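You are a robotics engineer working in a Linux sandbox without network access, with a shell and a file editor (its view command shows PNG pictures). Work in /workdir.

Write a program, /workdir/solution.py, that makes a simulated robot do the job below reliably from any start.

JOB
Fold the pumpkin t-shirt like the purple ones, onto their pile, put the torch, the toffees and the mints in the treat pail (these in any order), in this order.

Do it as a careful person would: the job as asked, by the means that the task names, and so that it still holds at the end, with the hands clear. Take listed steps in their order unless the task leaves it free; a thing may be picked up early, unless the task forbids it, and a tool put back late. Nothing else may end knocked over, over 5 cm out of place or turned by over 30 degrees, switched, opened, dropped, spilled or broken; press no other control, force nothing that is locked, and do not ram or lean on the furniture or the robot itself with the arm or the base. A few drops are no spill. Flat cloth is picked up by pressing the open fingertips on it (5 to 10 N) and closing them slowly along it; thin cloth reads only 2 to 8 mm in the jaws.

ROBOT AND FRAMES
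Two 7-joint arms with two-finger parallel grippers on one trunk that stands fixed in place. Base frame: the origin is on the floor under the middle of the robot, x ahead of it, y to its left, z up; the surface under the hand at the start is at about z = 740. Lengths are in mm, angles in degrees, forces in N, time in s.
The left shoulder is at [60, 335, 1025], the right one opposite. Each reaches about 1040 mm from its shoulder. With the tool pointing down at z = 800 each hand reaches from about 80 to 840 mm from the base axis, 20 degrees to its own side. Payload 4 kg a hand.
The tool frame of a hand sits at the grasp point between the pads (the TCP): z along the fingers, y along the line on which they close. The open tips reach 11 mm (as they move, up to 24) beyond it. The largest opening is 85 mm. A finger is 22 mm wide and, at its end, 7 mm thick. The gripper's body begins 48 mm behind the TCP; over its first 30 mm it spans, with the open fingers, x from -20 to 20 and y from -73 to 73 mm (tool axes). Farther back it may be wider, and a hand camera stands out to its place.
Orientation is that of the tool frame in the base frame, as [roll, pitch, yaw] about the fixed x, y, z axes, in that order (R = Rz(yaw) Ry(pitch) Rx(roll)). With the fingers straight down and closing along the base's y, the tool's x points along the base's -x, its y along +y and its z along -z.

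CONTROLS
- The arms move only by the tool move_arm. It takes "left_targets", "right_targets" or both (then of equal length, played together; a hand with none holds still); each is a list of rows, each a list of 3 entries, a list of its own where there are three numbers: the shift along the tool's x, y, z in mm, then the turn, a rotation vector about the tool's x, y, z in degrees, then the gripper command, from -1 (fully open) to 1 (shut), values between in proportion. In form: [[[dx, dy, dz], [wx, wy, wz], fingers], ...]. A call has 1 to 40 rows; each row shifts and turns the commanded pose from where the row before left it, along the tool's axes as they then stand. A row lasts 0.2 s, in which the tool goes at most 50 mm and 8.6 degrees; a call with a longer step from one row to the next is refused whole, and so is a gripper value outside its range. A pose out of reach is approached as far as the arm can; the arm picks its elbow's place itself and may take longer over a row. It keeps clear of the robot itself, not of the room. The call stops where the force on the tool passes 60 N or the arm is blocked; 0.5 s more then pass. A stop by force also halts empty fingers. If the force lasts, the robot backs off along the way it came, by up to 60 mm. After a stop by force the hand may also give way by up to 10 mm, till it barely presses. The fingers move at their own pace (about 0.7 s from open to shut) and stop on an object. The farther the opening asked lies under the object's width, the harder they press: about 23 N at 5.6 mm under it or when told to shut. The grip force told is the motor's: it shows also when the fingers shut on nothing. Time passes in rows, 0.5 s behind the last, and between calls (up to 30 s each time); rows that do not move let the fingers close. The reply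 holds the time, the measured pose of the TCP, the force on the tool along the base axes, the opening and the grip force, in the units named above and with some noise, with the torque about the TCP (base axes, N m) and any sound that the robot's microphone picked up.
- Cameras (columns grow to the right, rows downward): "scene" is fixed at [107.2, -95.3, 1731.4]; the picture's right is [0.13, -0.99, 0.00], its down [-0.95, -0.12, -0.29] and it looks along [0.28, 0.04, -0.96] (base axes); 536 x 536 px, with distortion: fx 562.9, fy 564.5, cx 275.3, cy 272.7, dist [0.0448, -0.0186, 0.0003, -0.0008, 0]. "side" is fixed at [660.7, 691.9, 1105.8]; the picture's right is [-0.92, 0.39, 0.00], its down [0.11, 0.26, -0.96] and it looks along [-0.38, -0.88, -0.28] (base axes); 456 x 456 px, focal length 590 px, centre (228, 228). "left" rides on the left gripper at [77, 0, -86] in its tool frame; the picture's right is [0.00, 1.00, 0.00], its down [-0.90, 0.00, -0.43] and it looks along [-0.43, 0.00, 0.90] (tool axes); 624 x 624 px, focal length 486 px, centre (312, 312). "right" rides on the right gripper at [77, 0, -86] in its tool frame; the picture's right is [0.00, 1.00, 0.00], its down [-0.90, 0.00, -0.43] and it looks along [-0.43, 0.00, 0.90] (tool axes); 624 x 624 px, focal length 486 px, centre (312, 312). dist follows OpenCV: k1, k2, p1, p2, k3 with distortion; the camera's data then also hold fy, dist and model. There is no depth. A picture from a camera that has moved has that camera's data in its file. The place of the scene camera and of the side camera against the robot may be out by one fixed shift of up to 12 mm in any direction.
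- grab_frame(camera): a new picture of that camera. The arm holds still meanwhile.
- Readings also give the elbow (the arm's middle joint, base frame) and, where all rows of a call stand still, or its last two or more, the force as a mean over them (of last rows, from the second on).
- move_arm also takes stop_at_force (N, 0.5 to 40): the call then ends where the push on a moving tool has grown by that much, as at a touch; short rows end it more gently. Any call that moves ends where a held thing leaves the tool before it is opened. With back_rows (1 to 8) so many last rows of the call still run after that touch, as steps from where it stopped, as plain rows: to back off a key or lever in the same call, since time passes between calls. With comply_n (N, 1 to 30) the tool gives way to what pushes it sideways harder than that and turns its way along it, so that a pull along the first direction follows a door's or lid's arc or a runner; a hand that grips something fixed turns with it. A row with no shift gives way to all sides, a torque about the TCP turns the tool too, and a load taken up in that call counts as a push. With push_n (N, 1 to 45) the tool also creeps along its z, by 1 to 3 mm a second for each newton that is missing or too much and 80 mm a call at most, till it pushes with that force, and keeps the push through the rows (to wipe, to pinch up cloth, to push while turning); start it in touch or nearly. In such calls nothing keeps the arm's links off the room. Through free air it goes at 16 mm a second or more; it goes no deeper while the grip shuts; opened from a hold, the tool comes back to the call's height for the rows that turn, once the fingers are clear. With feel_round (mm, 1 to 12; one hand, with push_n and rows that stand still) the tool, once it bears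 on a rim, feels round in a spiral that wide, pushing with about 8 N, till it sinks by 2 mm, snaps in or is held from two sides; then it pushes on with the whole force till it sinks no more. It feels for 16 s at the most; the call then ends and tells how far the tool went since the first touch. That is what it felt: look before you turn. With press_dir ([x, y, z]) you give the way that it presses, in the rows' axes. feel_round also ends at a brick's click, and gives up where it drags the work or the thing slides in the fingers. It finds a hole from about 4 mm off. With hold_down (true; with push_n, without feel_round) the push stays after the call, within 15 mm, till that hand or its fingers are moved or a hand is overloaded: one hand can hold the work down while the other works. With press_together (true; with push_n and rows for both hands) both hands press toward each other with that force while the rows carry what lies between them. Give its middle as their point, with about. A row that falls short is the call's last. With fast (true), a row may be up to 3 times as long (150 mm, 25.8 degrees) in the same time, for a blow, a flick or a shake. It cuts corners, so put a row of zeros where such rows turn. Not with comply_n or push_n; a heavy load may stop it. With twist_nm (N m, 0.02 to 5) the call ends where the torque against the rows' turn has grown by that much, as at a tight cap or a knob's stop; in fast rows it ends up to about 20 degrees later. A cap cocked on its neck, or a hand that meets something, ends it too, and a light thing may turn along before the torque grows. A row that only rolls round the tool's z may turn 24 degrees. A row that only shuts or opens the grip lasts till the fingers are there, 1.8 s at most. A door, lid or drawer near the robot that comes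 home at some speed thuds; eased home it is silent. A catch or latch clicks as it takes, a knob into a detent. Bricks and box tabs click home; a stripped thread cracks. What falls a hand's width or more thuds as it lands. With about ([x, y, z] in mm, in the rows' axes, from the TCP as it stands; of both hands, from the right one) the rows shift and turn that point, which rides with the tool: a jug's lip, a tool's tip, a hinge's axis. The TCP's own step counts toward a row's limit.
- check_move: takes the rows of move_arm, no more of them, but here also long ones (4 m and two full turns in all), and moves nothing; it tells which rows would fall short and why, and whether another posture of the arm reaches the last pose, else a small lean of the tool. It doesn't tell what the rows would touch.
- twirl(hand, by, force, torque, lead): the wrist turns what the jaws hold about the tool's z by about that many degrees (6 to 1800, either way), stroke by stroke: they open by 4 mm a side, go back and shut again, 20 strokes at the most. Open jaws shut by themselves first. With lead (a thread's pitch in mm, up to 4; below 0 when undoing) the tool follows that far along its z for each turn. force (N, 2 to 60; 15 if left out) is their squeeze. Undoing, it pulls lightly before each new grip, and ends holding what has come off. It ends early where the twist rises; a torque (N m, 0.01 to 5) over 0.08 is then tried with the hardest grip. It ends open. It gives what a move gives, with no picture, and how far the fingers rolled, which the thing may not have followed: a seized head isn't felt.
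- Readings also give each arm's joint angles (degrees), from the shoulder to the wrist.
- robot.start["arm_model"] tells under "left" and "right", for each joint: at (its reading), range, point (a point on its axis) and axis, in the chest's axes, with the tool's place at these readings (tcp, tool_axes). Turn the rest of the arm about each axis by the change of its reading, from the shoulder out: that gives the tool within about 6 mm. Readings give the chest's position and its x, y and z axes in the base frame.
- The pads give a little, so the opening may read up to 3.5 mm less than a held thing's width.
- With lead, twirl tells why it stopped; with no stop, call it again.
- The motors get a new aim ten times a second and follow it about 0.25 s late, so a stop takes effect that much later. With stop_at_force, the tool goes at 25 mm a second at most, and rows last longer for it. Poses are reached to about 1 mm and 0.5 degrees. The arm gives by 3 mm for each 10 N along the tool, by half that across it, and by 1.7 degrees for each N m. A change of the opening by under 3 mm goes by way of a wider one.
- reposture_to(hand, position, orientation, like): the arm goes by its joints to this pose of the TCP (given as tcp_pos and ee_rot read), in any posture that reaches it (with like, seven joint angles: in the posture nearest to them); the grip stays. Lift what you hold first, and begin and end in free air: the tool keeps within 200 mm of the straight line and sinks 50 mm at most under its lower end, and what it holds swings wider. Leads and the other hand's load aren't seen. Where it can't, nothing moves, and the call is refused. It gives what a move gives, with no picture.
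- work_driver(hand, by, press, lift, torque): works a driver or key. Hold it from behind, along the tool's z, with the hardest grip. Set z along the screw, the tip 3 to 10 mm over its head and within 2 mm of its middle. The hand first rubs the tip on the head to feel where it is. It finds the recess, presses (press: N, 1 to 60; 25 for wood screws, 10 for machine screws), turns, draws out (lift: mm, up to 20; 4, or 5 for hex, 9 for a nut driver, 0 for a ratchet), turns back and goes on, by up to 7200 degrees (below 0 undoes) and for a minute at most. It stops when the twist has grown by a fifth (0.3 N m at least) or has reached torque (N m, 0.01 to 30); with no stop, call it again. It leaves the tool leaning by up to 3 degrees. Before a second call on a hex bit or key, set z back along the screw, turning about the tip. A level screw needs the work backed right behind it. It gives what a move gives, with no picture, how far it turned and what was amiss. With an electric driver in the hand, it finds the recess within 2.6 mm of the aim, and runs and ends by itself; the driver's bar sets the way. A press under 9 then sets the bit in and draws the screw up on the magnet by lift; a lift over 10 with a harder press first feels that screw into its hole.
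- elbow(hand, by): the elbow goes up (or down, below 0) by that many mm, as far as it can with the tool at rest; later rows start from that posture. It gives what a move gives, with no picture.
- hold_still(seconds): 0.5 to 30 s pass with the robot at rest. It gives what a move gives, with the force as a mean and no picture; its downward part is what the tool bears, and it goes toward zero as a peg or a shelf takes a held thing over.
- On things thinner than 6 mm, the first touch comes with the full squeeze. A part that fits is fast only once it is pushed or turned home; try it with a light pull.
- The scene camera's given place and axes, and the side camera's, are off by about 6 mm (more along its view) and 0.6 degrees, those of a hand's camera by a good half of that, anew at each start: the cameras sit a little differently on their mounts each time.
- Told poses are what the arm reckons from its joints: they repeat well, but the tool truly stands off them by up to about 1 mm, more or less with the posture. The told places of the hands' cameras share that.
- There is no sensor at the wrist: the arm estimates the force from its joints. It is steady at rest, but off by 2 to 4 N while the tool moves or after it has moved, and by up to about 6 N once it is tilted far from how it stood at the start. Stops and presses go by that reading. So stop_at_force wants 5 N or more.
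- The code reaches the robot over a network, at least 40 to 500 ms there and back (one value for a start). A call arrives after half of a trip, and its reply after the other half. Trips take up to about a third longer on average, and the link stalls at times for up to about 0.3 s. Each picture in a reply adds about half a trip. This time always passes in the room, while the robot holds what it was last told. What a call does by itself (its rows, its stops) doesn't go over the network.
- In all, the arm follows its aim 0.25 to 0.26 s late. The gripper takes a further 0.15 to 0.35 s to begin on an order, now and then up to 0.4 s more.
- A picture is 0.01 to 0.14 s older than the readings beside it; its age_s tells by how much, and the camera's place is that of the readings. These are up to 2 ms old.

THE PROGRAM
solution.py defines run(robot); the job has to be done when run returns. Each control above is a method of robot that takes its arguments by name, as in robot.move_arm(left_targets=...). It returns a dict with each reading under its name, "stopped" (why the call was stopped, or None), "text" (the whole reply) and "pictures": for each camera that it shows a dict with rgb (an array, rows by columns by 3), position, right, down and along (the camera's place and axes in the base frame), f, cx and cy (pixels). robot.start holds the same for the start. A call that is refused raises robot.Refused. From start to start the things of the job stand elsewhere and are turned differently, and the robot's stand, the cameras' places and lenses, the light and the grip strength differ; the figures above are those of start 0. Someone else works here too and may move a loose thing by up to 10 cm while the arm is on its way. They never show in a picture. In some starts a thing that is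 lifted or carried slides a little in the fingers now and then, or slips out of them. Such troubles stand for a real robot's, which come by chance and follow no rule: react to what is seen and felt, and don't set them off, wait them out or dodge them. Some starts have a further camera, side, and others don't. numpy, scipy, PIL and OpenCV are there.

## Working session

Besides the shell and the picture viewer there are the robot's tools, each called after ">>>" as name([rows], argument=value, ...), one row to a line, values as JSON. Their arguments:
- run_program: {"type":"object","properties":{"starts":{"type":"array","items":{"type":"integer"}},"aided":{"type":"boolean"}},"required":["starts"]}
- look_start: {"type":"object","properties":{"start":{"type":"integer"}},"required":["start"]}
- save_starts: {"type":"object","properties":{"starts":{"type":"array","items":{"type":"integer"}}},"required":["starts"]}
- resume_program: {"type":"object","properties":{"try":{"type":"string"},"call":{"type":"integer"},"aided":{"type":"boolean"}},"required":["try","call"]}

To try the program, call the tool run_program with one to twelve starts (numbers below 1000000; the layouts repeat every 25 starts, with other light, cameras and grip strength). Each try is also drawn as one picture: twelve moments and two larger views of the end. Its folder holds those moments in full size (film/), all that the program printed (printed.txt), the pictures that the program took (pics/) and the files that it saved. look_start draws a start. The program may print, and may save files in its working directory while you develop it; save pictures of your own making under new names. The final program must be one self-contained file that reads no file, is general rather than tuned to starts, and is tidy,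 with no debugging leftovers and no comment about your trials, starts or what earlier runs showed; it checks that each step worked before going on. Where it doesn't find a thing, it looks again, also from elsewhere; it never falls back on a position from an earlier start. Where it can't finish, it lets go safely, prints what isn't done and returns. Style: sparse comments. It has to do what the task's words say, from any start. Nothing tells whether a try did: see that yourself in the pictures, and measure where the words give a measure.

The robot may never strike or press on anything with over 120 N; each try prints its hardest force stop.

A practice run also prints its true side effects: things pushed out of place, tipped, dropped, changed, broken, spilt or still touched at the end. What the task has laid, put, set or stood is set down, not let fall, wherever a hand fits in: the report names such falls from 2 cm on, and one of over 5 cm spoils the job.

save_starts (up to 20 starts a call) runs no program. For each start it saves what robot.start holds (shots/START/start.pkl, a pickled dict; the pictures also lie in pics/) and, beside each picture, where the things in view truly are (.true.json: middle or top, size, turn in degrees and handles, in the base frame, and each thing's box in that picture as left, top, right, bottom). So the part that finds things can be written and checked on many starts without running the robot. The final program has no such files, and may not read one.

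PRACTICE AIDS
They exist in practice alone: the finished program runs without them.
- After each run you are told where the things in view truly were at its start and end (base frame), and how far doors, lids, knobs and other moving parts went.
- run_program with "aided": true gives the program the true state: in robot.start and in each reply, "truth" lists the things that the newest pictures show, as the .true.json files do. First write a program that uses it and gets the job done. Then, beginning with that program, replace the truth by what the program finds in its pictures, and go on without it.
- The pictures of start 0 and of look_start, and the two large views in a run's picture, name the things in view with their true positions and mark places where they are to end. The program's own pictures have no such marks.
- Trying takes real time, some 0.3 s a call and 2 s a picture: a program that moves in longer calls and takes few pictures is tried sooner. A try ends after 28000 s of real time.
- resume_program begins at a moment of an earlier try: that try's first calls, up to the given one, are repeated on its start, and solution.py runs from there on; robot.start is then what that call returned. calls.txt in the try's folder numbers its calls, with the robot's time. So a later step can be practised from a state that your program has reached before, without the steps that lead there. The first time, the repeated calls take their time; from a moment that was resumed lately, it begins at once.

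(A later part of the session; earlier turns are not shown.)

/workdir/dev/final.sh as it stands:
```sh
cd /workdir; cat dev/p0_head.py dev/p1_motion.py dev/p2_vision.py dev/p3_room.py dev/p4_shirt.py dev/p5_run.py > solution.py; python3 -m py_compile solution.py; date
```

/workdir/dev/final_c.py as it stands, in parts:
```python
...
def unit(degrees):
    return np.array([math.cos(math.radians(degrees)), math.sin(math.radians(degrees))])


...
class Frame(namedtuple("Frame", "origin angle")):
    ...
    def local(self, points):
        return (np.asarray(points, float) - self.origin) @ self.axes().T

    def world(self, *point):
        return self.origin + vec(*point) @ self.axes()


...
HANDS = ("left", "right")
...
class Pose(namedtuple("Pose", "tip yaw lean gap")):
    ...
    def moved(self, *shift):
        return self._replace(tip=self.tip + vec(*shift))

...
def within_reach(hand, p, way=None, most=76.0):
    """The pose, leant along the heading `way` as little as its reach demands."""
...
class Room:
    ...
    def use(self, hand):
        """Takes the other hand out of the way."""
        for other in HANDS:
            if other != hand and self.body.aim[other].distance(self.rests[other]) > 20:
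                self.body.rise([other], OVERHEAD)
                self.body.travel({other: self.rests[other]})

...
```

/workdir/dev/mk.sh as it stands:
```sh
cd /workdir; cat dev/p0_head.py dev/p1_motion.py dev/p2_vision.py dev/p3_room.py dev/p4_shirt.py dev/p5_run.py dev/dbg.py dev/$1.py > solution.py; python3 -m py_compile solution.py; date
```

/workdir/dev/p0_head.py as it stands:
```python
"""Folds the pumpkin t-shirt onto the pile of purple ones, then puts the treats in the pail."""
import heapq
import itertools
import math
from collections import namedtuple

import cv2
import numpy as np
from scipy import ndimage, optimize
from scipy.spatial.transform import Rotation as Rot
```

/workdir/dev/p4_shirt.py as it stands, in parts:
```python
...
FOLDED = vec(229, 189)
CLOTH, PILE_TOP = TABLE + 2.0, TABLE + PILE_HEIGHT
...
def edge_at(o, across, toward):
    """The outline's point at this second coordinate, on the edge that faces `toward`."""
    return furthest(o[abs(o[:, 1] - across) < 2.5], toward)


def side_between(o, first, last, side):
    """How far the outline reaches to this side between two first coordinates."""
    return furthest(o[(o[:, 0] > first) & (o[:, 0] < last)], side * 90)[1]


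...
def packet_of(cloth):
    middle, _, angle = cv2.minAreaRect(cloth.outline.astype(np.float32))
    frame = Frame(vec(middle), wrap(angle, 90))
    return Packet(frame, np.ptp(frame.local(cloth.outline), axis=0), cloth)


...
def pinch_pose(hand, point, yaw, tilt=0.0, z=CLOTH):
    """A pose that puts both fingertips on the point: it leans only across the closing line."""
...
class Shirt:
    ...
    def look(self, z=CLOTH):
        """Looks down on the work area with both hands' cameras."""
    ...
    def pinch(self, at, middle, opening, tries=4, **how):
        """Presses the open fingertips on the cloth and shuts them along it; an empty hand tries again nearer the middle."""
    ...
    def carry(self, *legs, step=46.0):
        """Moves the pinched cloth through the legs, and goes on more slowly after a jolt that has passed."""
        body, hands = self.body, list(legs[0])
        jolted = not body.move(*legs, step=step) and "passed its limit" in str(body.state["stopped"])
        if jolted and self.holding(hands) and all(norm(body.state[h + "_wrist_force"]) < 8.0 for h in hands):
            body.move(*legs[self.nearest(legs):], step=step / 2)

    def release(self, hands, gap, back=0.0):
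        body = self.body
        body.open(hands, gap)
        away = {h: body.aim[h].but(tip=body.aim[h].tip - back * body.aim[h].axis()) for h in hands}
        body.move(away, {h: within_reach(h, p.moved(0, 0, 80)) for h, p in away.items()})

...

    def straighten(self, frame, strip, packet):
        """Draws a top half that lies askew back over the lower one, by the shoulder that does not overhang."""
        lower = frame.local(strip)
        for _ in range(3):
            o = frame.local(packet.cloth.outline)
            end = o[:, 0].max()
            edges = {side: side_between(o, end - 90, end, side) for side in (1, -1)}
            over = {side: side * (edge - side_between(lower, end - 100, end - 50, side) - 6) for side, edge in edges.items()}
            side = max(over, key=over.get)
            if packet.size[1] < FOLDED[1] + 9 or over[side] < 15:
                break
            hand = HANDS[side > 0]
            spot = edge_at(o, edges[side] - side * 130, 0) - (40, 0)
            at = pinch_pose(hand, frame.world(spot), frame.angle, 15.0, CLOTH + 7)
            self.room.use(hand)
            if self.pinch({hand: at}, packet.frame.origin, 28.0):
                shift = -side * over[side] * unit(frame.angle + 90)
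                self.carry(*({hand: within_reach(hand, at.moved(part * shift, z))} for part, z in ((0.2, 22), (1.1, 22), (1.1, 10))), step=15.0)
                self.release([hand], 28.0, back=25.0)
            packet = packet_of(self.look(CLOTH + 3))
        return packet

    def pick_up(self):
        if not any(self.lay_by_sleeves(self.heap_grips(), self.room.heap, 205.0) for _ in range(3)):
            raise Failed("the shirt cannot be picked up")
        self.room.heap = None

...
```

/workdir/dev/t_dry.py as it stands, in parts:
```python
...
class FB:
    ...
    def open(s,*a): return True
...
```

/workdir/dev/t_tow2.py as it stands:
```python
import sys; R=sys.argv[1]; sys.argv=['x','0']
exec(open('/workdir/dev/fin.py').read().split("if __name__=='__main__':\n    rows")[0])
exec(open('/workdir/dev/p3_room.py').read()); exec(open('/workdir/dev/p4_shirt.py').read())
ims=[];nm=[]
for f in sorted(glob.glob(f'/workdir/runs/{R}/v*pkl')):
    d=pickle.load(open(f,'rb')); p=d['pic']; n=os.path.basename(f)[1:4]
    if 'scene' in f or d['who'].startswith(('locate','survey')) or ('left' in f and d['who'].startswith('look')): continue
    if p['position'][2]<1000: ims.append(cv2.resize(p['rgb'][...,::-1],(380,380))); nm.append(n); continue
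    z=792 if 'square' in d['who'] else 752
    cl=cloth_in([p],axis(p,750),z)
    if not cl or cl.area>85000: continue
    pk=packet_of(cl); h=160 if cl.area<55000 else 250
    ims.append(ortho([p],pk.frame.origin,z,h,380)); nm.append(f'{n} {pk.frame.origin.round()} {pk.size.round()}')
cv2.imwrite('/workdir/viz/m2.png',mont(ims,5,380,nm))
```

View /workdir/viz/m2.png

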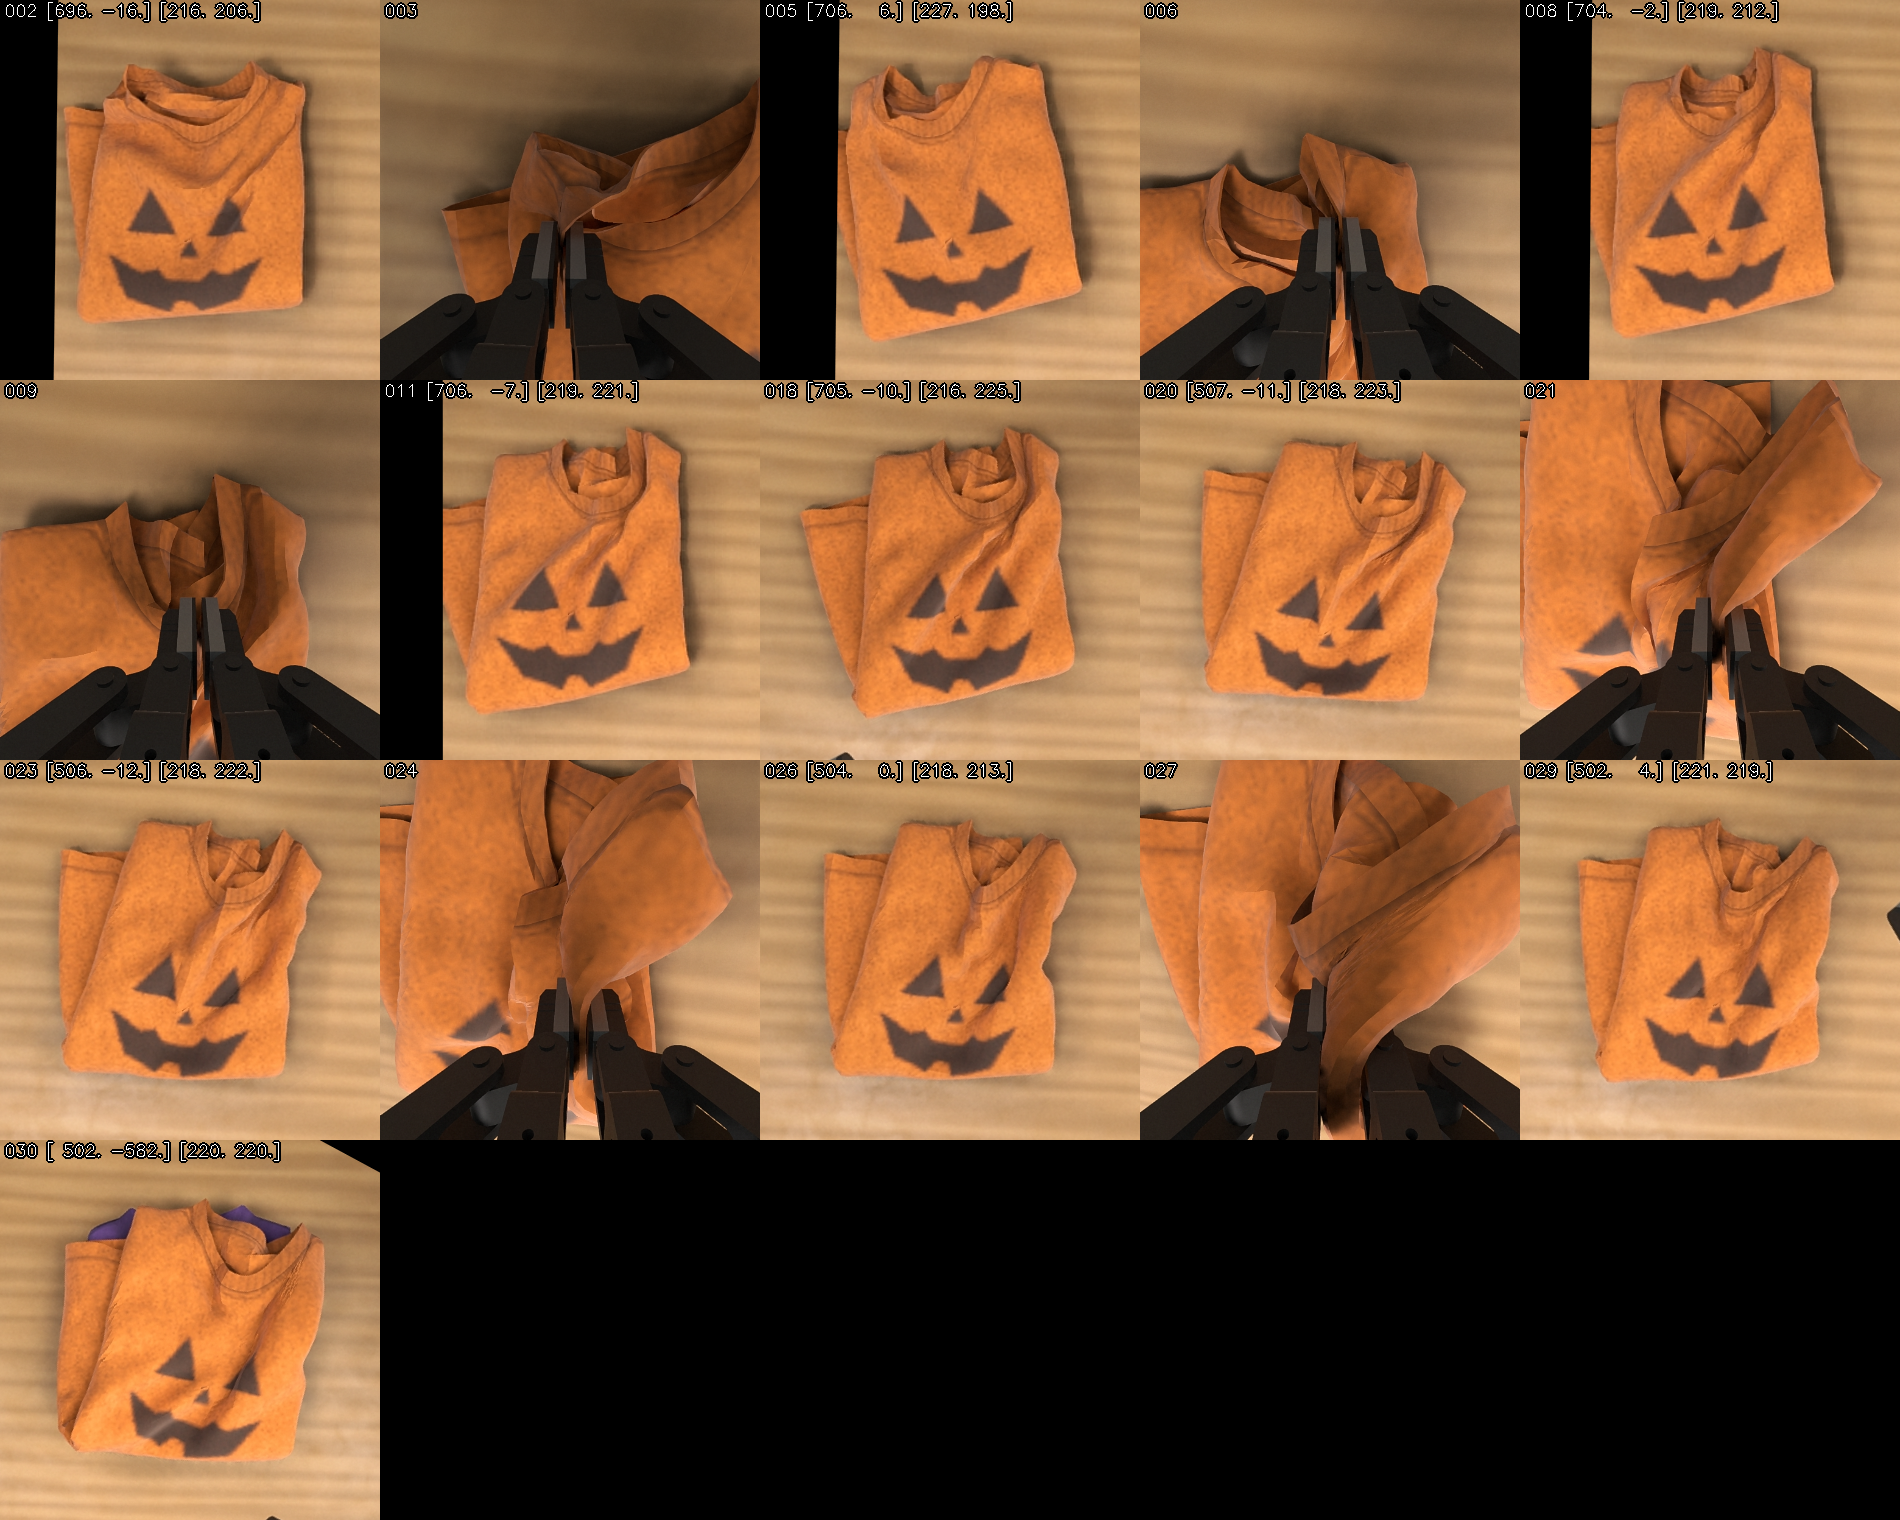

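```bash
cd /workdir; python3 - <<'E'
s=open('dev/p4_shirt.py').read()
old=s[s.index("    def straighten(self"):s.index("    def pick_up(self")]
new='''    def straighten(self, frame, strip, packet):
        """Draws a top half that lies askew back over the lower one, by the shoulder that does not overhang."""
        o, lower = frame.local(packet.cloth.outline), frame.local(strip)
        end = o[:, 0].max()
        edges = {side: side_between(o, end - 90, end, side) for side in (1, -1)}
        over = {side: side * (edge - side_between(lower, end - 100, end - 50, side) - 6) for side, edge in edges.items()}
        side = max(over, key=over.get)
        if packet.size[1] < FOLDED[1] + 9 or over[side] < 15:
            return packet
        hand = HANDS[side > 0]
        spot = edge_at(o, edges[side] - side * 135, 0) - (32, 0)
        at = pinch_pose(hand, frame.world(spot), frame.angle, 15.0, CLOTH + 9)
        self.room.use(hand)
        if self.pinch({hand: at}, packet.frame.origin, 28.0):
            shift = -side * over[side] * unit(frame.angle + 90)
            self.carry(*({hand: within_reach(hand, at.moved(part * shift, z))} for part, z in ((0.1, 30), (1.1, 30), (1.1, 8))), step=15.0)
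            self.release([hand], 28.0, back=25.0)
        return packet_of(self.look(CLOTH + 3))

'''
s=s.replace(old,new)
open('dev/p4_shirt.py','w').write(s)
e=open('dev/e32.py').read()
open('dev/e32.py','w').write(e)
E
sh dev/mk.sh e32
```

```text
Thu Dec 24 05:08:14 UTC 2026
```

>>> resume_program(try="033_start2182", call=148, aided=true)

```text
start 2182: the program ran to its end; ended at 461 s after 59 calls; force stops 1, the hardest at 60 N; side effects: none; picture: runs/044_start2182/film.png
truly, at the start (base frame, mm): pumpkin t-shirt middle [547.0, -256.0, 775.0], its own corners (two of the hem, then the upper outer ends) [[503.0, -244.0, 743.0], [538.0, -265.0, 741.0], [563.0, -340.0, 741.0], [566.0, -153.0, 741.0]], the middle of its top edge [602.0, -262.0, 746.0], 20% lying open; torch middle [328.0, 178.0, 782.0], turned 152.0 degrees; treat pail top [628.0, 197.0, 744.0], turned -98.0 degrees; toffees middle [431.0, 145.0, 755.0], turned 169.0 degrees; mints middle [520.0, 10.0, 752.0], turned 24.0 degrees; treat pail middle [628.0, 197.0, 790.0], turned -98.0 degrees
truly, at the end (base frame, mm): pumpkin t-shirt middle [490.0, -575.0, 793.0], its own corners (two of the hem, then the upper outer ends) [[567.0, -532.0, 794.0], [575.0, -597.0, 791.0], [482.0, -655.0, 789.0], [512.0, -532.0, 787.0]], the middle of its top edge [606.0, -576.0, 783.0], 28% lying open; torch middle [435.0, 314.0, 782.0], turned 150.0 degrees; treat pail top [627.0, 374.0, 744.0], turned -101.0 degrees; toffees middle [480.0, 394.0, 755.0], turned 161.0 degrees; mints middle [772.0, 320.0, 752.0], turned 29.0 degrees; folded t-shirt middle [505.0, -594.0, 771.0], turned -87.0 degrees; folded t-shirt middle [515.0, -582.0, 750.0], turned -91.0 degrees
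```

```bash
cd /workdir; cp dev/final_c.py solution.py; sed 's/ j\[[^]]*\]//g' runs/044_start2182/log.txt | grep "SHIRT\|straighten\|tow\|STOP\|carry" | grep -v "pic \|travel<\|rise<" | cut -c1-330; grep STOP runs/044_start2182/log.txt | cut -c1-500; python3 dev/t_tow2.py 044_start2182
```

```text
SHIRT sides [372. -14.] a1.4 L-20..438 W91,-87 [[81, 84, 87, 91, 91, 86], [-81, -85, -86, -83, -78, -71]]
#1 [330.1 116s] carry<carry<fold_half SHORT l:[545,37,893] y-99 l[-5,-26] F[0.7,-1.0,-1.4] g2.4 r:[548,-86,889] y101 l[-6,26] F[0.2,-1.8,-0.2] g3.1 !! stopped in row 14 (right hand): the force on the tool passed its limit at 60 N (the readings are from after the stop); the commanded pose is now the measured one STOP stopped in r
#2 [337.3 250s] carry<carry<fold_half l:[771,20,762] y-98 l[1,-26] F[-0.7,-1.5,0.4] g2.4 r:[768,-105,762] y101 l[0,26] F[-0.4,-0.9,1.0] g3.1 
SHIRT look [699. -18.] a0.8 226x210 f0.84 2533
SHIRT top [699. -18.] a0.8 226x210 f0.84 2533
#11 [359.6 395s] pinch<pinch<straighten l:[764,13,751] y1 l[15,0] F[1.2,-1.6,2.6] g2.8 
#12 [362.0 429s] carry<carry<straighten l:[762,67,782] y2 l[15,0] F[-0.4,0.0,0.4] g2.8 
#14 [363.8 453s] carry<carry<straighten l:[763,68,759] y2 l[15,1] F[0.6,-0.2,0.1] g2.8 
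#15 [365.6 480s] open<release<straighten l:[763,67,760] y2 l[15,0] F[-0.2,0.6,0.0] g27.6 
#16 [367.2 498s] release<straighten l:[756,66,863] y2 l[15,0] F[0.1,0.7,-1.0] g27.6 
SHIRT look [705.  -3.] a6.6 231x181 f0.89 1969
SHIRT packet [706.  -4.] a6.6 229x188 f0.90 purple 0 None
#38 [411.8 625s] tow<pile_up r:[603,-16,746] y97 l[10,1] F[1.7,-1.2,4.6] g3.8 
#39 [415.0 684s] tow<pile_up r:[407,-3,753] y90 l[10,1] F[-0.1,-0.9,0.8] g3.5 
#40 [417.1 716s] tow<pile_up r:[407,-3,753] y90 l[10,1] F[0.6,-0.2,1.2] g29.7 
#41 [418.5 717s] open<release<tow r:[407,-3,752] y90 l[10,1] F[0.6,-0.7,1.3] g29.7 
#42 [420.0 720s] release<tow<pile_up r:[402,-4,857] y90 l[10,1] F[-0.3,-0.1,0.9] g29.7 
SHIRT packet [506. -10.] a-2.4 227x186 f0.91 purple 0 None
#50 [442.1 861s] tow<pile_up r:[505,-75,747] y-2 l[1,10] F[-2.0,-3.1,18.2] g8.4 
#51 [443.6 884s] holds_both_halves<tow<pile_up r:[504,-50,784] y-2 l[0,10] F[0.4,-1.2,-0.7] g6.3 
SHIRT both True Frame(origin=array([ 502.1, -101.4]), angle=-92.41951751708984) 6.3
#53 [452.4 991s] tow<pile_up r:[501,-659,792] y3 l[0,10] F[-0.2,0.2,1.4] g5.9 
#54 [453.6 1002s] tow<pile_up r:[501,-670,793] y3 l[0,10] F[1.5,-0.3,0.2] g30.1 
#55 [455.1 1011s] open<release<tow r:[501,-670,793] y3 l[0,10] F[1.8,-0.7,0.2] g30.1 
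#56 [456.5 1019s] release<tow<pile_up r:[502,-674,898] y3 l[0,10] F[0.7,-0.9,-0.9] g30.1 
SHIRT packet [-0.  2.] a-3.0 227x202 f0.90 purple 361 -92.0
SHIRT neat True Frame(origin=array([ 500.3, -585.5]), angle=np.float64(2.491705744777846))
SHIRT piled True
#1 [330.1 116s] carry<carry<fold_half SHORT l:[545,37,893] y-99 l[-5,-26] F[0.7,-1.0,-1.4] g2.4 j[-16,57,-67,80,30,60,54] r:[548,-86,889] y101 l[-6,26] F[0.2,-1.8,-0.2] g3.1 j[-23,63,-77,81,38,66,54] !! stopped in row 14 (right hand): the force on the tool passed its limit at 60 N (the readings are from after the stop); the commanded pose is now the measured one STOP stopped in row 14 (right hand): the force on the tool passed its limit at 60 N (the readings are from after the stop); the command
```

View /workdir/viz/m2.png

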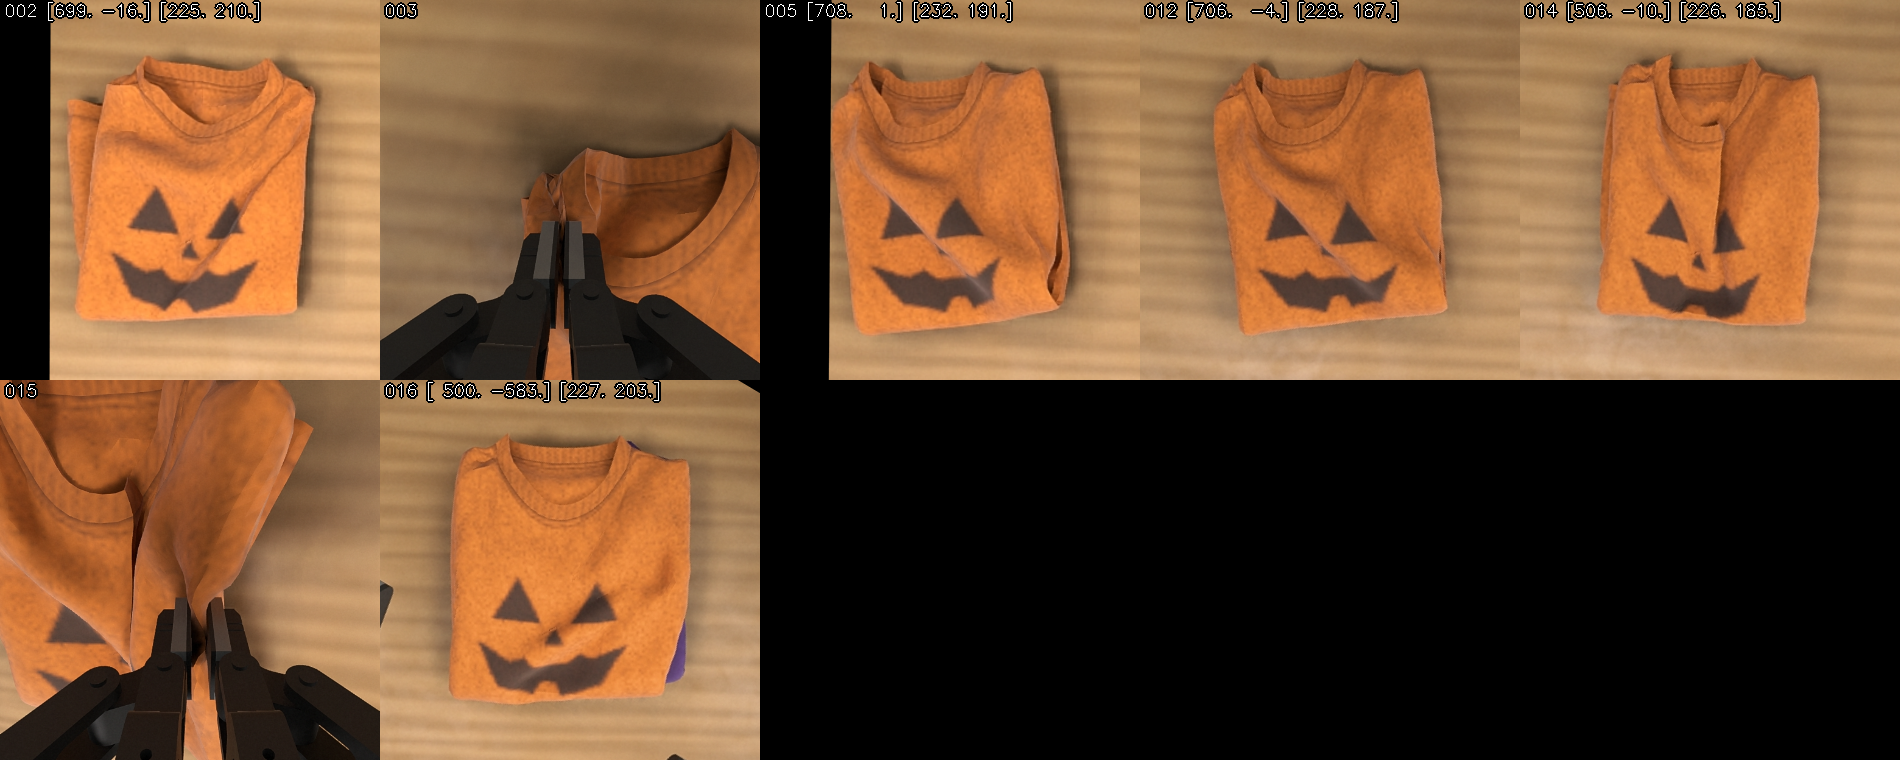

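```bash
cd /workdir; sh dev/final.sh; cp solution.py dev/final_d.py; python3 dev/t_dry.py 2>&1 | tail -8 | cut -c1-80; diff dev/final_c.py dev/final_d.py; grep -n "open(\|note(\|pickle\|truth" solution.py | grep -v "body.open\|def open"
```

```text
325 0 (555, -585) ok 0 0 45.0 Pose(tip=array([ 649., -585.,  795.]), yaw=-89.999
327 150 (555, -235) ok 0 0 45.0 Pose(tip=array([ 649., -235.,  795.]), yaw=90.0,
427 -155 (655, -835) ok 0 1 45.0 Pose(tip=array([ 657., -912.,  795.]), yaw=0.0,
427 0 (655, -535) ok 0 0 48.44202385568573 Pose(tip=array([ 749., -535.,  795.])
325 -105 (455, -735) ok 0 0 45.0 Pose(tip=array([ 549., -735.,  795.]), yaw=-90.
427 -75 (655, -735) ok 0 1 52.45194970582292 Pose(tip=array([ 657., -812.,  795.
325 0 (455, -835) ok 0 0 45.0 Pose(tip=array([ 549., -835.,  795.]), yaw=-90.0, 
905c905
< FLAT_AREA, FLAT_LENGTH, PRINT_AREA = 149000.0, 447.0, 3000.0
---
> FLAT_AREA, FLAT_LENGTH, PRINT_AREA = 149000.0, 447.0, 2700.0
1222a1223,1241
>     def straighten(self, frame, strip, packet):
>         """Draws a top half that lies askew back over the lower one, by the shoulder that does not overhang."""
>         o, lower = frame.local(packet.cloth.outline), frame.local(strip)
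>         end = o[:, 0].max()
>         edges = {side: side_between(o, end - 90, end, side) for side in (1, -1)}
>         over = {side: side * (edge - side_between(lower, end - 100, end - 50, side) - 6) for side, edge in edges.items()}
>         side = max(over, key=over.get)
>         if packet.size[1] < FOLDED[1] + 9 or over[side] < 15:
>             return packet
>         hand = HANDS[side > 0]
>         spot = edge_at(o, edges[side] - side * 135, 0) - (32, 0)
>         at = pinch_pose(hand, frame.world(spot), frame.angle, 15.0, CLOTH + 9)
>         self.room.use(hand)
>         if self.pinch({hand: at}, packet.frame.origin, 28.0):
>             shift = -side * over[side] * unit(frame.angle + 90)
>             self.carry(*({hand: within_reach(hand, at.moved(part * shift, z))} for part, z in ((0.1, 30), (1.1, 30), (1.1, 8))), step=15.0)
>             self.release([hand], 28.0, back=25.0)
>         return packet_of(self.look(CLOTH + 3))
> 
1236c1255
<                 packet = self.fold_top(frame, outline)
---
>                 packet = self.straighten(frame, outline, self.fold_top(frame, outline))
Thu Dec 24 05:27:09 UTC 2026
```

>>> run_program(starts=[2226,2227,2228,2230,2234,2236,2238,2239,2240,2241,2242,2246])

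```text
start 2226: the program ran to its end; ended at 471 s after 224 calls; force stops 0; side effects: none; picture: runs/045_start2226/film.png
truly, at the start (base frame, mm): pumpkin t-shirt middle [569.0, -141.0, 775.0], its own corners (two of the hem, then the upper outer ends) [[525.0, -155.0, 743.0], [566.0, -154.0, 741.0], [628.0, -203.0, 741.0], [530.0, -44.0, 741.0]], the middle of its top edge [618.0, -117.0, 747.0], 21% lying open; torch middle [417.0, 285.0, 782.0], turned -63.0 degrees; treat pail top [701.0, 123.0, 744.0], turned -81.0 degrees; toffees middle [424.0, -4.0, 755.0], turned 31.0 degrees; mints middle [440.0, 135.0, 752.0], turned 91.0 degrees; treat pail middle [701.0, 123.0, 790.0], turned -81.0 degrees
truly, at the end (base frame, mm): pumpkin t-shirt middle [538.0, -577.0, 795.0], its own corners (two of the hem, then the upper outer ends) [[619.0, -569.0, 791.0], [619.0, -614.0, 790.0], [546.0, -558.0, 796.0], [542.0, -506.0, 790.0]], the middle of its top edge [646.0, -562.0, 783.0], 26% lying open; torch middle [670.0, 145.0, 786.0], turned -82.0 degrees; treat pail top [699.0, 124.0, 744.0], turned -86.0 degrees; toffees middle [714.0, 148.0, 759.0], turned 84.0 degrees; mints middle [696.0, 96.0, 756.0], turned 86.0 degrees; folded t-shirt middle [556.0, -600.0, 771.0], turned -86.0 degrees

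start 2227: the program ran to its end; ended at 499 s after 271 calls; force stops 0; side effects: none; picture: runs/045_start2227/film.png
truly, at the start (base frame, mm): pumpkin t-shirt middle [625.0, -214.0, 775.0], its own corners (two of the hem, then the upper outer ends) [[586.0, -237.0, 743.0], [626.0, -227.0, 741.0], [696.0, -262.0, 741.0], [567.0, -128.0, 741.0]], the middle of its top edge [669.0, -180.0, 746.0], 21% lying open; torch middle [572.0, 39.0, 782.0], turned 42.0 degrees; treat pail top [716.0, 56.0, 744.0], turned -118.0 degrees; toffees middle [543.0, 297.0, 755.0], turned -171.0 degrees; mints middle [639.0, 216.0, 752.0], turned -67.0 degrees; treat pail middle [716.0, 56.0, 790.0], turned -118.0 degrees
truly, at the end (base frame, mm): pumpkin t-shirt middle [641.0, -628.0, 796.0], its own corners (two of the hem, then the upper outer ends) [[722.0, -587.0, 791.0], [708.0, -695.0, 798.0], [657.0, -590.0, 810.0], [661.0, -633.0, 786.0]], the middle of its top edge [754.0, -618.0, 783.0], 25% lying open; torch middle [687.0, 89.0, 786.0], turned 5.0 degrees; treat pail top [714.0, 63.0, 744.0], turned -118.0 degrees; toffees middle [730.0, 79.0, 759.0], turned -82.0 degrees; mints middle [712.0, 35.0, 770.0], turned -95.0 degrees

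start 2228: the program ran to its end; ended at 223 s after 108 calls; force stops 0; side effects: none; picture: runs/045_start2228/film.png
truly, at the start (base frame, mm): pumpkin t-shirt middle [605.0, 165.0, 775.0], its own corners (two of the hem, then the upper outer ends) [[561.0, 153.0, 743.0], [602.0, 152.0, 741.0], [661.0, 100.0, 741.0], [571.0, 264.0, 741.0]], the middle of its top edge [656.0, 187.0, 746.0], 21% lying open; torch middle [495.0, 284.0, 782.0], turned 105.0 degrees; treat pail top [700.0, 426.0, 744.0], turned -107.0 degrees; toffees middle [436.0, 688.0, 755.0], turned 118.0 degrees; mints middle [516.0, 381.0, 752.0], turned -92.0 degrees; treat pail middle [700.0, 426.0, 790.0], turned -107.0 degrees; folded t-shirt middle [555.0, -235.0, 771.0], turned -89.0 degrees; folded t-shirt middle [565.0, -231.0, 750.0], turned -91.0 degrees
truly, at the end (base frame, mm): pumpkin t-shirt middle [607.0, 193.0, 748.0], its own corners (two of the hem, then the upper outer ends) [[410.0, 351.0, 743.0], [399.0, 49.0, 742.0], [698.0, -9.0, 748.0], [731.0, 408.0, 743.0]], the middle of its top edge [720.0, 206.0, 742.0], 78% lying open; torch middle [405.0, 506.0, 782.0], turned 108.0 degrees; treat pail top [709.0, 557.0, 744.0], turned -109.0 degrees; toffees middle [436.0, 688.0, 755.0], turned 118.0 degrees; mints middle [539.0, 595.0, 752.0], turned -91.0 degrees
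Not done: folding the shirt onto its pile, putting the toffees in the pail, putting the mints in the pail, putting the torch in the pail, putting the pail back; the left hand cannot reach [ 230.  336. 1205.].

start 2230: the program ran to its end; ended at 631 s after 281 calls; force stops 0; side effects: none; picture: runs/045_start2230/film.png
truly, at the start (base frame, mm): pumpkin t-shirt middle [728.0, -419.0, 775.0], its own corners (two of the hem, then the upper outer ends) [[684.0, -433.0, 743.0], [725.0, -432.0, 741.0], [787.0, -481.0, 741.0], [689.0, -322.0, 741.0]], the middle of its top edge [778.0, -395.0, 746.0], 21% lying open; torch middle [489.0, -286.0, 782.0], turned -123.0 degrees; treat pail top [694.0, -152.0, 744.0], turned -92.0 degrees; toffees middle [541.0, 82.0, 755.0], turned -176.0 degrees; mints middle [504.0, -146.0, 752.0], turned 150.0 degrees; treat pail middle [694.0, -152.0, 790.0], turned -92.0 degrees
truly, at the end (base frame, mm): pumpkin t-shirt middle [638.0, -840.0, 795.0], its own corners (two of the hem, then the upper outer ends) [[700.0, -812.0, 800.0], [718.0, -862.0, 789.0], [679.0, -815.0, 790.0], [629.0, -738.0, 775.0]], the middle of its top edge [751.0, -838.0, 783.0], 28% lying open; torch middle [652.0, -149.0, 786.0], turned -154.0 degrees; treat pail top [690.0, -149.0, 744.0], turned -89.0 degrees; toffees middle [689.0, -119.0, 759.0], turned 138.0 degrees; mints middle [703.0, -173.0, 756.0], turned 121.0 degrees

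start 2234: the program ran to its end; ended at 514 s after 244 calls; force stops 0; side effects: none; picture: runs/045_start2234/film.png
truly, at the start (base frame, mm): pumpkin t-shirt middle [607.0, -246.0, 775.0], its own corners (two of the hem, then the upper outer ends) [[563.0, -259.0, 743.0], [604.0, -259.0, 741.0], [664.0, -309.0, 741.0], [570.0, -148.0, 741.0]], the middle of its top edge [657.0, -223.0, 746.0], 20% lying open; torch middle [438.0, 146.0, 782.0], turned -3.0 degrees; treat pail top [689.0, 166.0, 744.0], turned -126.0 degrees; toffees middle [471.0, 284.0, 755.0], turned 118.0 degrees; mints middle [474.0, -47.0, 752.0], turned -127.0 degrees; treat pail middle [689.0, 166.0, 790.0], turned -126.0 degrees
truly, at the end (base frame, mm): pumpkin t-shirt middle [592.0, -584.0, 796.0], its own corners (two of the hem, then the upper outer ends) [[675.0, -552.0, 791.0], [656.0, -654.0, 800.0], [619.0, -617.0, 786.0], [597.0, -535.0, 804.0]], the middle of its top edge [701.0, -581.0, 783.0], 26% lying open; torch middle [654.0, 188.0, 786.0], turned -17.0 degrees; treat pail top [685.0, 170.0, 744.0], turned -132.0 degrees; toffees middle [701.0, 196.0, 759.0], turned 156.0 degrees; mints middle [686.0, 143.0, 756.0], turned -90.0 degrees

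start 2236: the program ran to its end; ended at 542 s after 267 calls; force stops 0; side effects: none; picture: runs/045_start2236/film.png
truly, at the start (base frame, mm): pumpkin t-shirt middle [474.0, -386.0, 775.0], its own corners (two of the hem, then the upper outer ends) [[428.0, -389.0, 743.0], [469.0, -398.0, 741.0], [516.0, -461.0, 741.0], [460.0, -283.0, 741.0]], the middle of its top edge [528.0, -375.0, 747.0], 21% lying open; torch middle [362.0, 15.0, 782.0], turned -15.0 degrees; treat pail top [441.0, -157.0, 744.0], turned 89.0 degrees; toffees middle [521.0, -9.0, 755.0], turned 25.0 degrees; mints middle [280.0, -99.0, 752.0], turned 177.0 degrees; treat pail middle [441.0, -157.0, 790.0], turned 89.0 degrees; folded t-shirt middle [455.0, -735.0, 771.0], turned -89.0 degrees; folded t-shirt middle [465.0, -730.0, 750.0], turned -91.0 degrees
truly, at the end (base frame, mm): pumpkin t-shirt middle [428.0, -731.0, 795.0], its own corners (two of the hem, then the upper outer ends) [[505.0, -695.0, 787.0], [505.0, -768.0, 797.0], [457.0, -701.0, 791.0], [418.0, -670.0, 794.0]], the middle of its top edge [537.0, -723.0, 784.0], 26% lying open; torch middle [428.0, -125.0, 786.0], turned -55.0 degrees; treat pail top [444.0, -156.0, 744.0], turned 96.0 degrees; toffees middle [470.0, -145.0, 759.0], turned 55.0 degrees; mints middle [430.0, -179.0, 756.0], turned 53.0 degrees; folded t-shirt middle [456.0, -749.0, 771.0], turned -85.0 degrees; folded t-shirt middle [466.0, -733.0, 750.0], turned -90.0 degrees

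start 2238: the program ran to its end; ended at 445 s after 225 calls; force stops 0; side effects: none; picture: runs/045_start2238/film.png
truly, at the start (base frame, mm): pumpkin t-shirt middle [490.0, -112.0, 775.0], its own corners (two of the hem, then the upper outer ends) [[444.0, -106.0, 743.0], [482.0, -122.0, 741.0], [517.0, -193.0, 741.0], [496.0, -7.0, 741.0]], the middle of its top edge [545.0, -111.0, 746.0], 21% lying open; torch middle [410.0, 369.0, 782.0], turned 76.0 degrees; treat pail top [687.0, 107.0, 744.0], turned -66.0 degrees; toffees middle [530.0, 187.0, 755.0], turned 92.0 degrees; mints middle [479.0, 263.0, 752.0], turned 111.0 degrees; treat pail middle [687.0, 107.0, 790.0], turned -66.0 degrees
truly, at the end (base frame, mm): pumpkin t-shirt middle [500.0, -534.0, 796.0], its own corners (two of the hem, then the upper outer ends) [[582.0, -506.0, 790.0], [572.0, -564.0, 799.0], [477.0, -554.0, 790.0], [529.0, -465.0, 791.0]], the middle of its top edge [611.0, -567.0, 783.0], 27% lying open; torch middle [662.0, 136.0, 786.0], turned 57.0 degrees; treat pail top [693.0, 113.0, 744.0], turned -60.0 degrees; toffees middle [710.0, 137.0, 759.0], turned 136.0 degrees; mints middle [694.0, 86.0, 769.0], turned -94.0 degrees; folded t-shirt middle [505.0, -537.0, 771.0], turned -88.0 degrees

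start 2239: the program ran to its end; ended at 476 s after 238 calls; force stops 0; side effects: none; picture: runs/045_start2239/film.png
truly, at the start (base frame, mm): pumpkin t-shirt middle [518.0, -269.0, 775.0], its own corners (two of the hem, then the upper outer ends) [[478.0, -292.0, 743.0], [519.0, -282.0, 741.0], [589.0, -318.0, 741.0], [460.0, -183.0, 741.0]], the middle of its top edge [562.0, -235.0, 746.0], 21% lying open; torch middle [435.0, -54.0, 782.0], turned 67.0 degrees; treat pail top [636.0, 90.0, 744.0], turned -123.0 degrees; toffees middle [477.0, 26.0, 755.0], turned -39.0 degrees; mints middle [385.0, 116.0, 752.0], turned 84.0 degrees; treat pail middle [636.0, 90.0, 790.0], turned -123.0 degrees
truly, at the end (base frame, mm): pumpkin t-shirt middle [543.0, -633.0, 795.0], its own corners (two of the hem, then the upper outer ends) [[631.0, -601.0, 785.0], [626.0, -677.0, 792.0], [577.0, -584.0, 805.0], [557.0, -580.0, 791.0]], the middle of its top edge [649.0, -635.0, 783.0], 25% lying open; torch middle [609.0, 111.0, 786.0], turned 48.0 degrees; treat pail top [638.0, 90.0, 744.0], turned -121.0 degrees; toffees middle [657.0, 115.0, 759.0], turned 5.0 degrees; mints middle [635.0, 63.0, 756.0], turned 82.0 degrees; folded t-shirt middle [555.0, -637.0, 771.0], turned -89.0 degrees

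start 2240: the program ran to its end; ended at 540 s after 253 calls; force stops 0; side effects: none; picture: runs/045_start2240/film.png
truly, at the start (base frame, mm): pumpkin t-shirt middle [447.0, -162.0, 775.0], its own corners (two of the hem, then the upper outer ends) [[403.0, -174.0, 743.0], [444.0, -175.0, 741.0], [503.0, -227.0, 741.0], [413.0, -63.0, 741.0]], the middle of its top edge [498.0, -140.0, 746.0], 21% lying open; torch middle [426.0, 267.0, 782.0], turned 34.0 degrees; treat pail top [590.0, 124.0, 744.0], turned -88.0 degrees; toffees middle [259.0, 266.0, 755.0], turned 4.0 degrees; mints middle [405.0, 182.0, 752.0], turned 35.0 degrees; treat pail middle [590.0, 124.0, 790.0], turned -88.0 degrees
truly, at the end (base frame, mm): pumpkin t-shirt middle [448.0, -528.0, 795.0], its own corners (two of the hem, then the upper outer ends) [[539.0, -535.0, 788.0], [541.0, -564.0, 790.0], [481.0, -502.0, 794.0], [476.0, -478.0, 801.0]], the middle of its top edge [553.0, -538.0, 788.0], 25% lying open; torch middle [559.0, 150.0, 786.0], turned 3.0 degrees; treat pail top [591.0, 128.0, 744.0], turned -86.0 degrees; toffees middle [610.0, 154.0, 759.0], turned 63.0 degrees; mints middle [586.0, 100.0, 756.0], turned -97.0 degrees; folded t-shirt middle [455.0, -539.0, 771.0], turned -88.0 degrees

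start 2241: the program ran to its end; ended at 437 s after 224 calls; force stops 0; side effects: none; picture: runs/045_start2241/film.png
truly, at the start (base frame, mm): pumpkin t-shirt middle [609.0, 61.0, 775.0], its own corners (two of the hem, then the upper outer ends) [[563.0, 65.0, 743.0], [602.0, 50.0, 741.0], [640.0, -18.0, 741.0], [609.0, 166.0, 741.0]], the middle of its top edge [664.0, 65.0, 746.0], 21% lying open; torch middle [466.0, 294.0, 782.0], turned 150.0 degrees; treat pail top [678.0, 364.0, 744.0], turned -68.0 degrees; toffees middle [471.0, 569.0, 755.0], turned -51.0 degrees; mints middle [422.0, 399.0, 752.0], turned -5.0 degrees
truly, at the end (base frame, mm): pumpkin t-shirt middle [594.0, -282.0, 795.0], its own corners (two of the hem, then the upper outer ends) [[682.0, -268.0, 788.0], [686.0, -305.0, 792.0], [627.0, -243.0, 808.0], [634.0, -232.0, 792.0]], the middle of its top edge [705.0, -293.0, 791.0], 25% lying open; torch middle [642.0, 379.0, 786.0], turned 135.0 degrees; treat pail top [678.0, 370.0, 744.0], turned -69.0 degrees; toffees middle [684.0, 399.0, 759.0], turned -3.0 degrees; mints middle [688.0, 345.0, 756.0], turned -71.0 degrees

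start 2242: the program ran to its end; ended at 525 s after 267 calls; force stops 0; side effects: none; picture: runs/045_start2242/film.png
truly, at the start (base frame, mm): pumpkin t-shirt middle [483.0, -316.0, 775.0], its own corners (two of the hem, then the upper outer ends) [[439.0, -302.0, 743.0], [474.0, -325.0, 741.0], [495.0, -401.0, 741.0], [508.0, -215.0, 741.0]], the middle of its top edge [538.0, -325.0, 747.0], 20% lying open; torch middle [334.0, 109.0, 782.0], turned 77.0 degrees; treat pail top [516.0, 137.0, 744.0], turned 168.0 degrees; toffees middle [328.0, -103.0, 755.0], turned 131.0 degrees; mints middle [294.0, 229.0, 752.0], turned 103.0 degrees; treat pail middle [516.0, 137.0, 790.0], turned 168.0 degrees
truly, at the end (base frame, mm): pumpkin t-shirt middle [437.0, -637.0, 795.0], its own corners (two of the hem, then the upper outer ends) [[535.0, -622.0, 798.0], [533.0, -665.0, 791.0], [498.0, -612.0, 794.0], [390.0, -637.0, 786.0]], the middle of its top edge [552.0, -618.0, 799.0], 26% lying open; torch middle [489.0, 160.0, 786.0], turned 58.0 degrees; treat pail top [520.0, 140.0, 744.0], turned 170.0 degrees; toffees middle [536.0, 163.0, 759.0], turned -179.0 degrees; mints middle [516.0, 113.0, 756.0], turned 82.0 degrees; folded t-shirt middle [455.0, -636.0, 771.0], turned -88.0 degrees; folded t-shirt middle [465.0, -631.0, 750.0], turned -91.0 degrees

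start 2246: the program ran to its end; ended at 484 s after 232 calls; force stops 0; side effects: none; picture: runs/045_start2246/film.png
truly, at the start (base frame, mm): pumpkin t-shirt middle [745.0, -250.0, 775.0], its own corners (two of the hem, then the upper outer ends) [[705.0, -272.0, 743.0], [745.0, -263.0, 741.0], [815.0, -300.0, 741.0], [689.0, -162.0, 741.0]], the middle of its top edge [789.0, -217.0, 746.0], 21% lying open; torch middle [633.0, 242.0, 782.0], turned 92.0 degrees; treat pail top [676.0, 72.0, 744.0], turned 10.0 degrees; toffees middle [480.0, -44.0, 755.0], turned 141.0 degrees; mints middle [506.0, 105.0, 752.0], turned -98.0 degrees; treat pail middle [676.0, 72.0, 790.0], turned 10.0 degrees
truly, at the end (base frame, mm): pumpkin t-shirt middle [641.0, -633.0, 796.0], its own corners (two of the hem, then the upper outer ends) [[726.0, -566.0, 790.0], [709.0, -694.0, 796.0], [608.0, -618.0, 804.0], [684.0, -635.0, 786.0]], the middle of its top edge [758.0, -655.0, 783.0], 27% lying open; torch middle [647.0, 97.0, 786.0], turned 83.0 degrees; treat pail top [677.0, 76.0, 744.0], turned 15.0 degrees; toffees middle [696.0, 98.0, 759.0], turned -137.0 degrees; mints middle [672.0, 48.0, 756.0], turned -98.0 degrees
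```

```bash
cd /workdir; python3 dev/fin.py 045; sed -n '/def work_area/,/^    def [a-z_]*(self.*:$/p' dev/p3_room.py; sed -n '/def work_area/,+22p' dev/p3_room.py
```

```text
2226 179_right.png [ 546. -583.] a5.6 [214. 189.]
2227 202_right.png [ 656. -630.] a0.7 [228. 190.]
2228 104_right.png [598. 169.] a-11.3 [195. 171.]
2230 208_right.png [ 649. -839.] a3.8 [226. 198.]
2234 213_right.png [ 604. -580.] a3.3 [222. 193.]
2236 236_right.png [ 436. -725.] a11.7 [218. 206.]
2238 191_right.png [ 509. -540.] a-7.3 [228. 200.]
2239 205_right.png [ 555. -633.] a0.0 [215. 188.]
2240 219_right.png [ 460. -527.] a-3.1 [216. 190.]
2241 190_right.png [ 608. -284.] a-1.8 [220. 187.]
2242 234_right.png [ 444. -631.] a2.7 [221. 191.]
2246 199_right.png [ 657. -637.] a-5.4 [221. 200.]
    def work_area(self):
        """The place for the collar: as near the robot's middle as the pile and the need for room allow."""
        for name in SHAPES:
            if name not in self.things or not self.things[name].trust:
                self.locate(name, "right" if name == "pile" else None)
        best, least = None, self.things["pile"].place[1] + 100 + WORK_HALF_WIDTH
        for middle in sorted(np.arange(max(least, -230.0), max(least + 40, 40.0), 25.0), key=abs):
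            if best and abs(middle) > best[0]:
                break
            moves = self.parking(middle)
            if moves is not None:
                cost = abs(middle) + 20 * len(moves) + 60 * ("pail" in moves)
                best = min(best or (cost, middle), (cost, middle))
        if not best:
            raise Failed("there is no room to fold the shirt")
        front = next(x for x in range(150, 600, 2) if self.on_table((x, best[1])) > 0)
        return vec(max(front + 12.0, 325.0), best[1])

    def make_room(self, middle):
    def work_area(self):
        """The place for the collar: as near the robot's middle as the pile and the need for room allow."""
        for name in SHAPES:
            if name not in self.things or not self.things[name].trust:
                self.locate(name, "right" if name == "pile" else None)
        best, least = None, self.things["pile"].place[1] + 100 + WORK_HALF_WIDTH
        for middle in sorted(np.arange(max(least, -230.0), max(least + 40, 40.0), 25.0), key=abs):
            if best and abs(middle) > best[0]:
                break
            moves = self.parking(middle)
            if moves is not None:
                cost = abs(middle) + 20 * len(moves) + 60 * ("pail" in moves)
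                best = min(best or (cost, middle), (cost, middle))
        if not best:
            raise Failed("there is no room to fold the shirt")
        front = next(x for x in range(150, 600, 2) if self.on_table((x, best[1])) > 0)
        return vec(max(front + 12.0, 325.0), best[1])

    def make_room(self, middle):
        for _ in range(3):
            moves = self.parking(middle)
            if not moves:
                return
```

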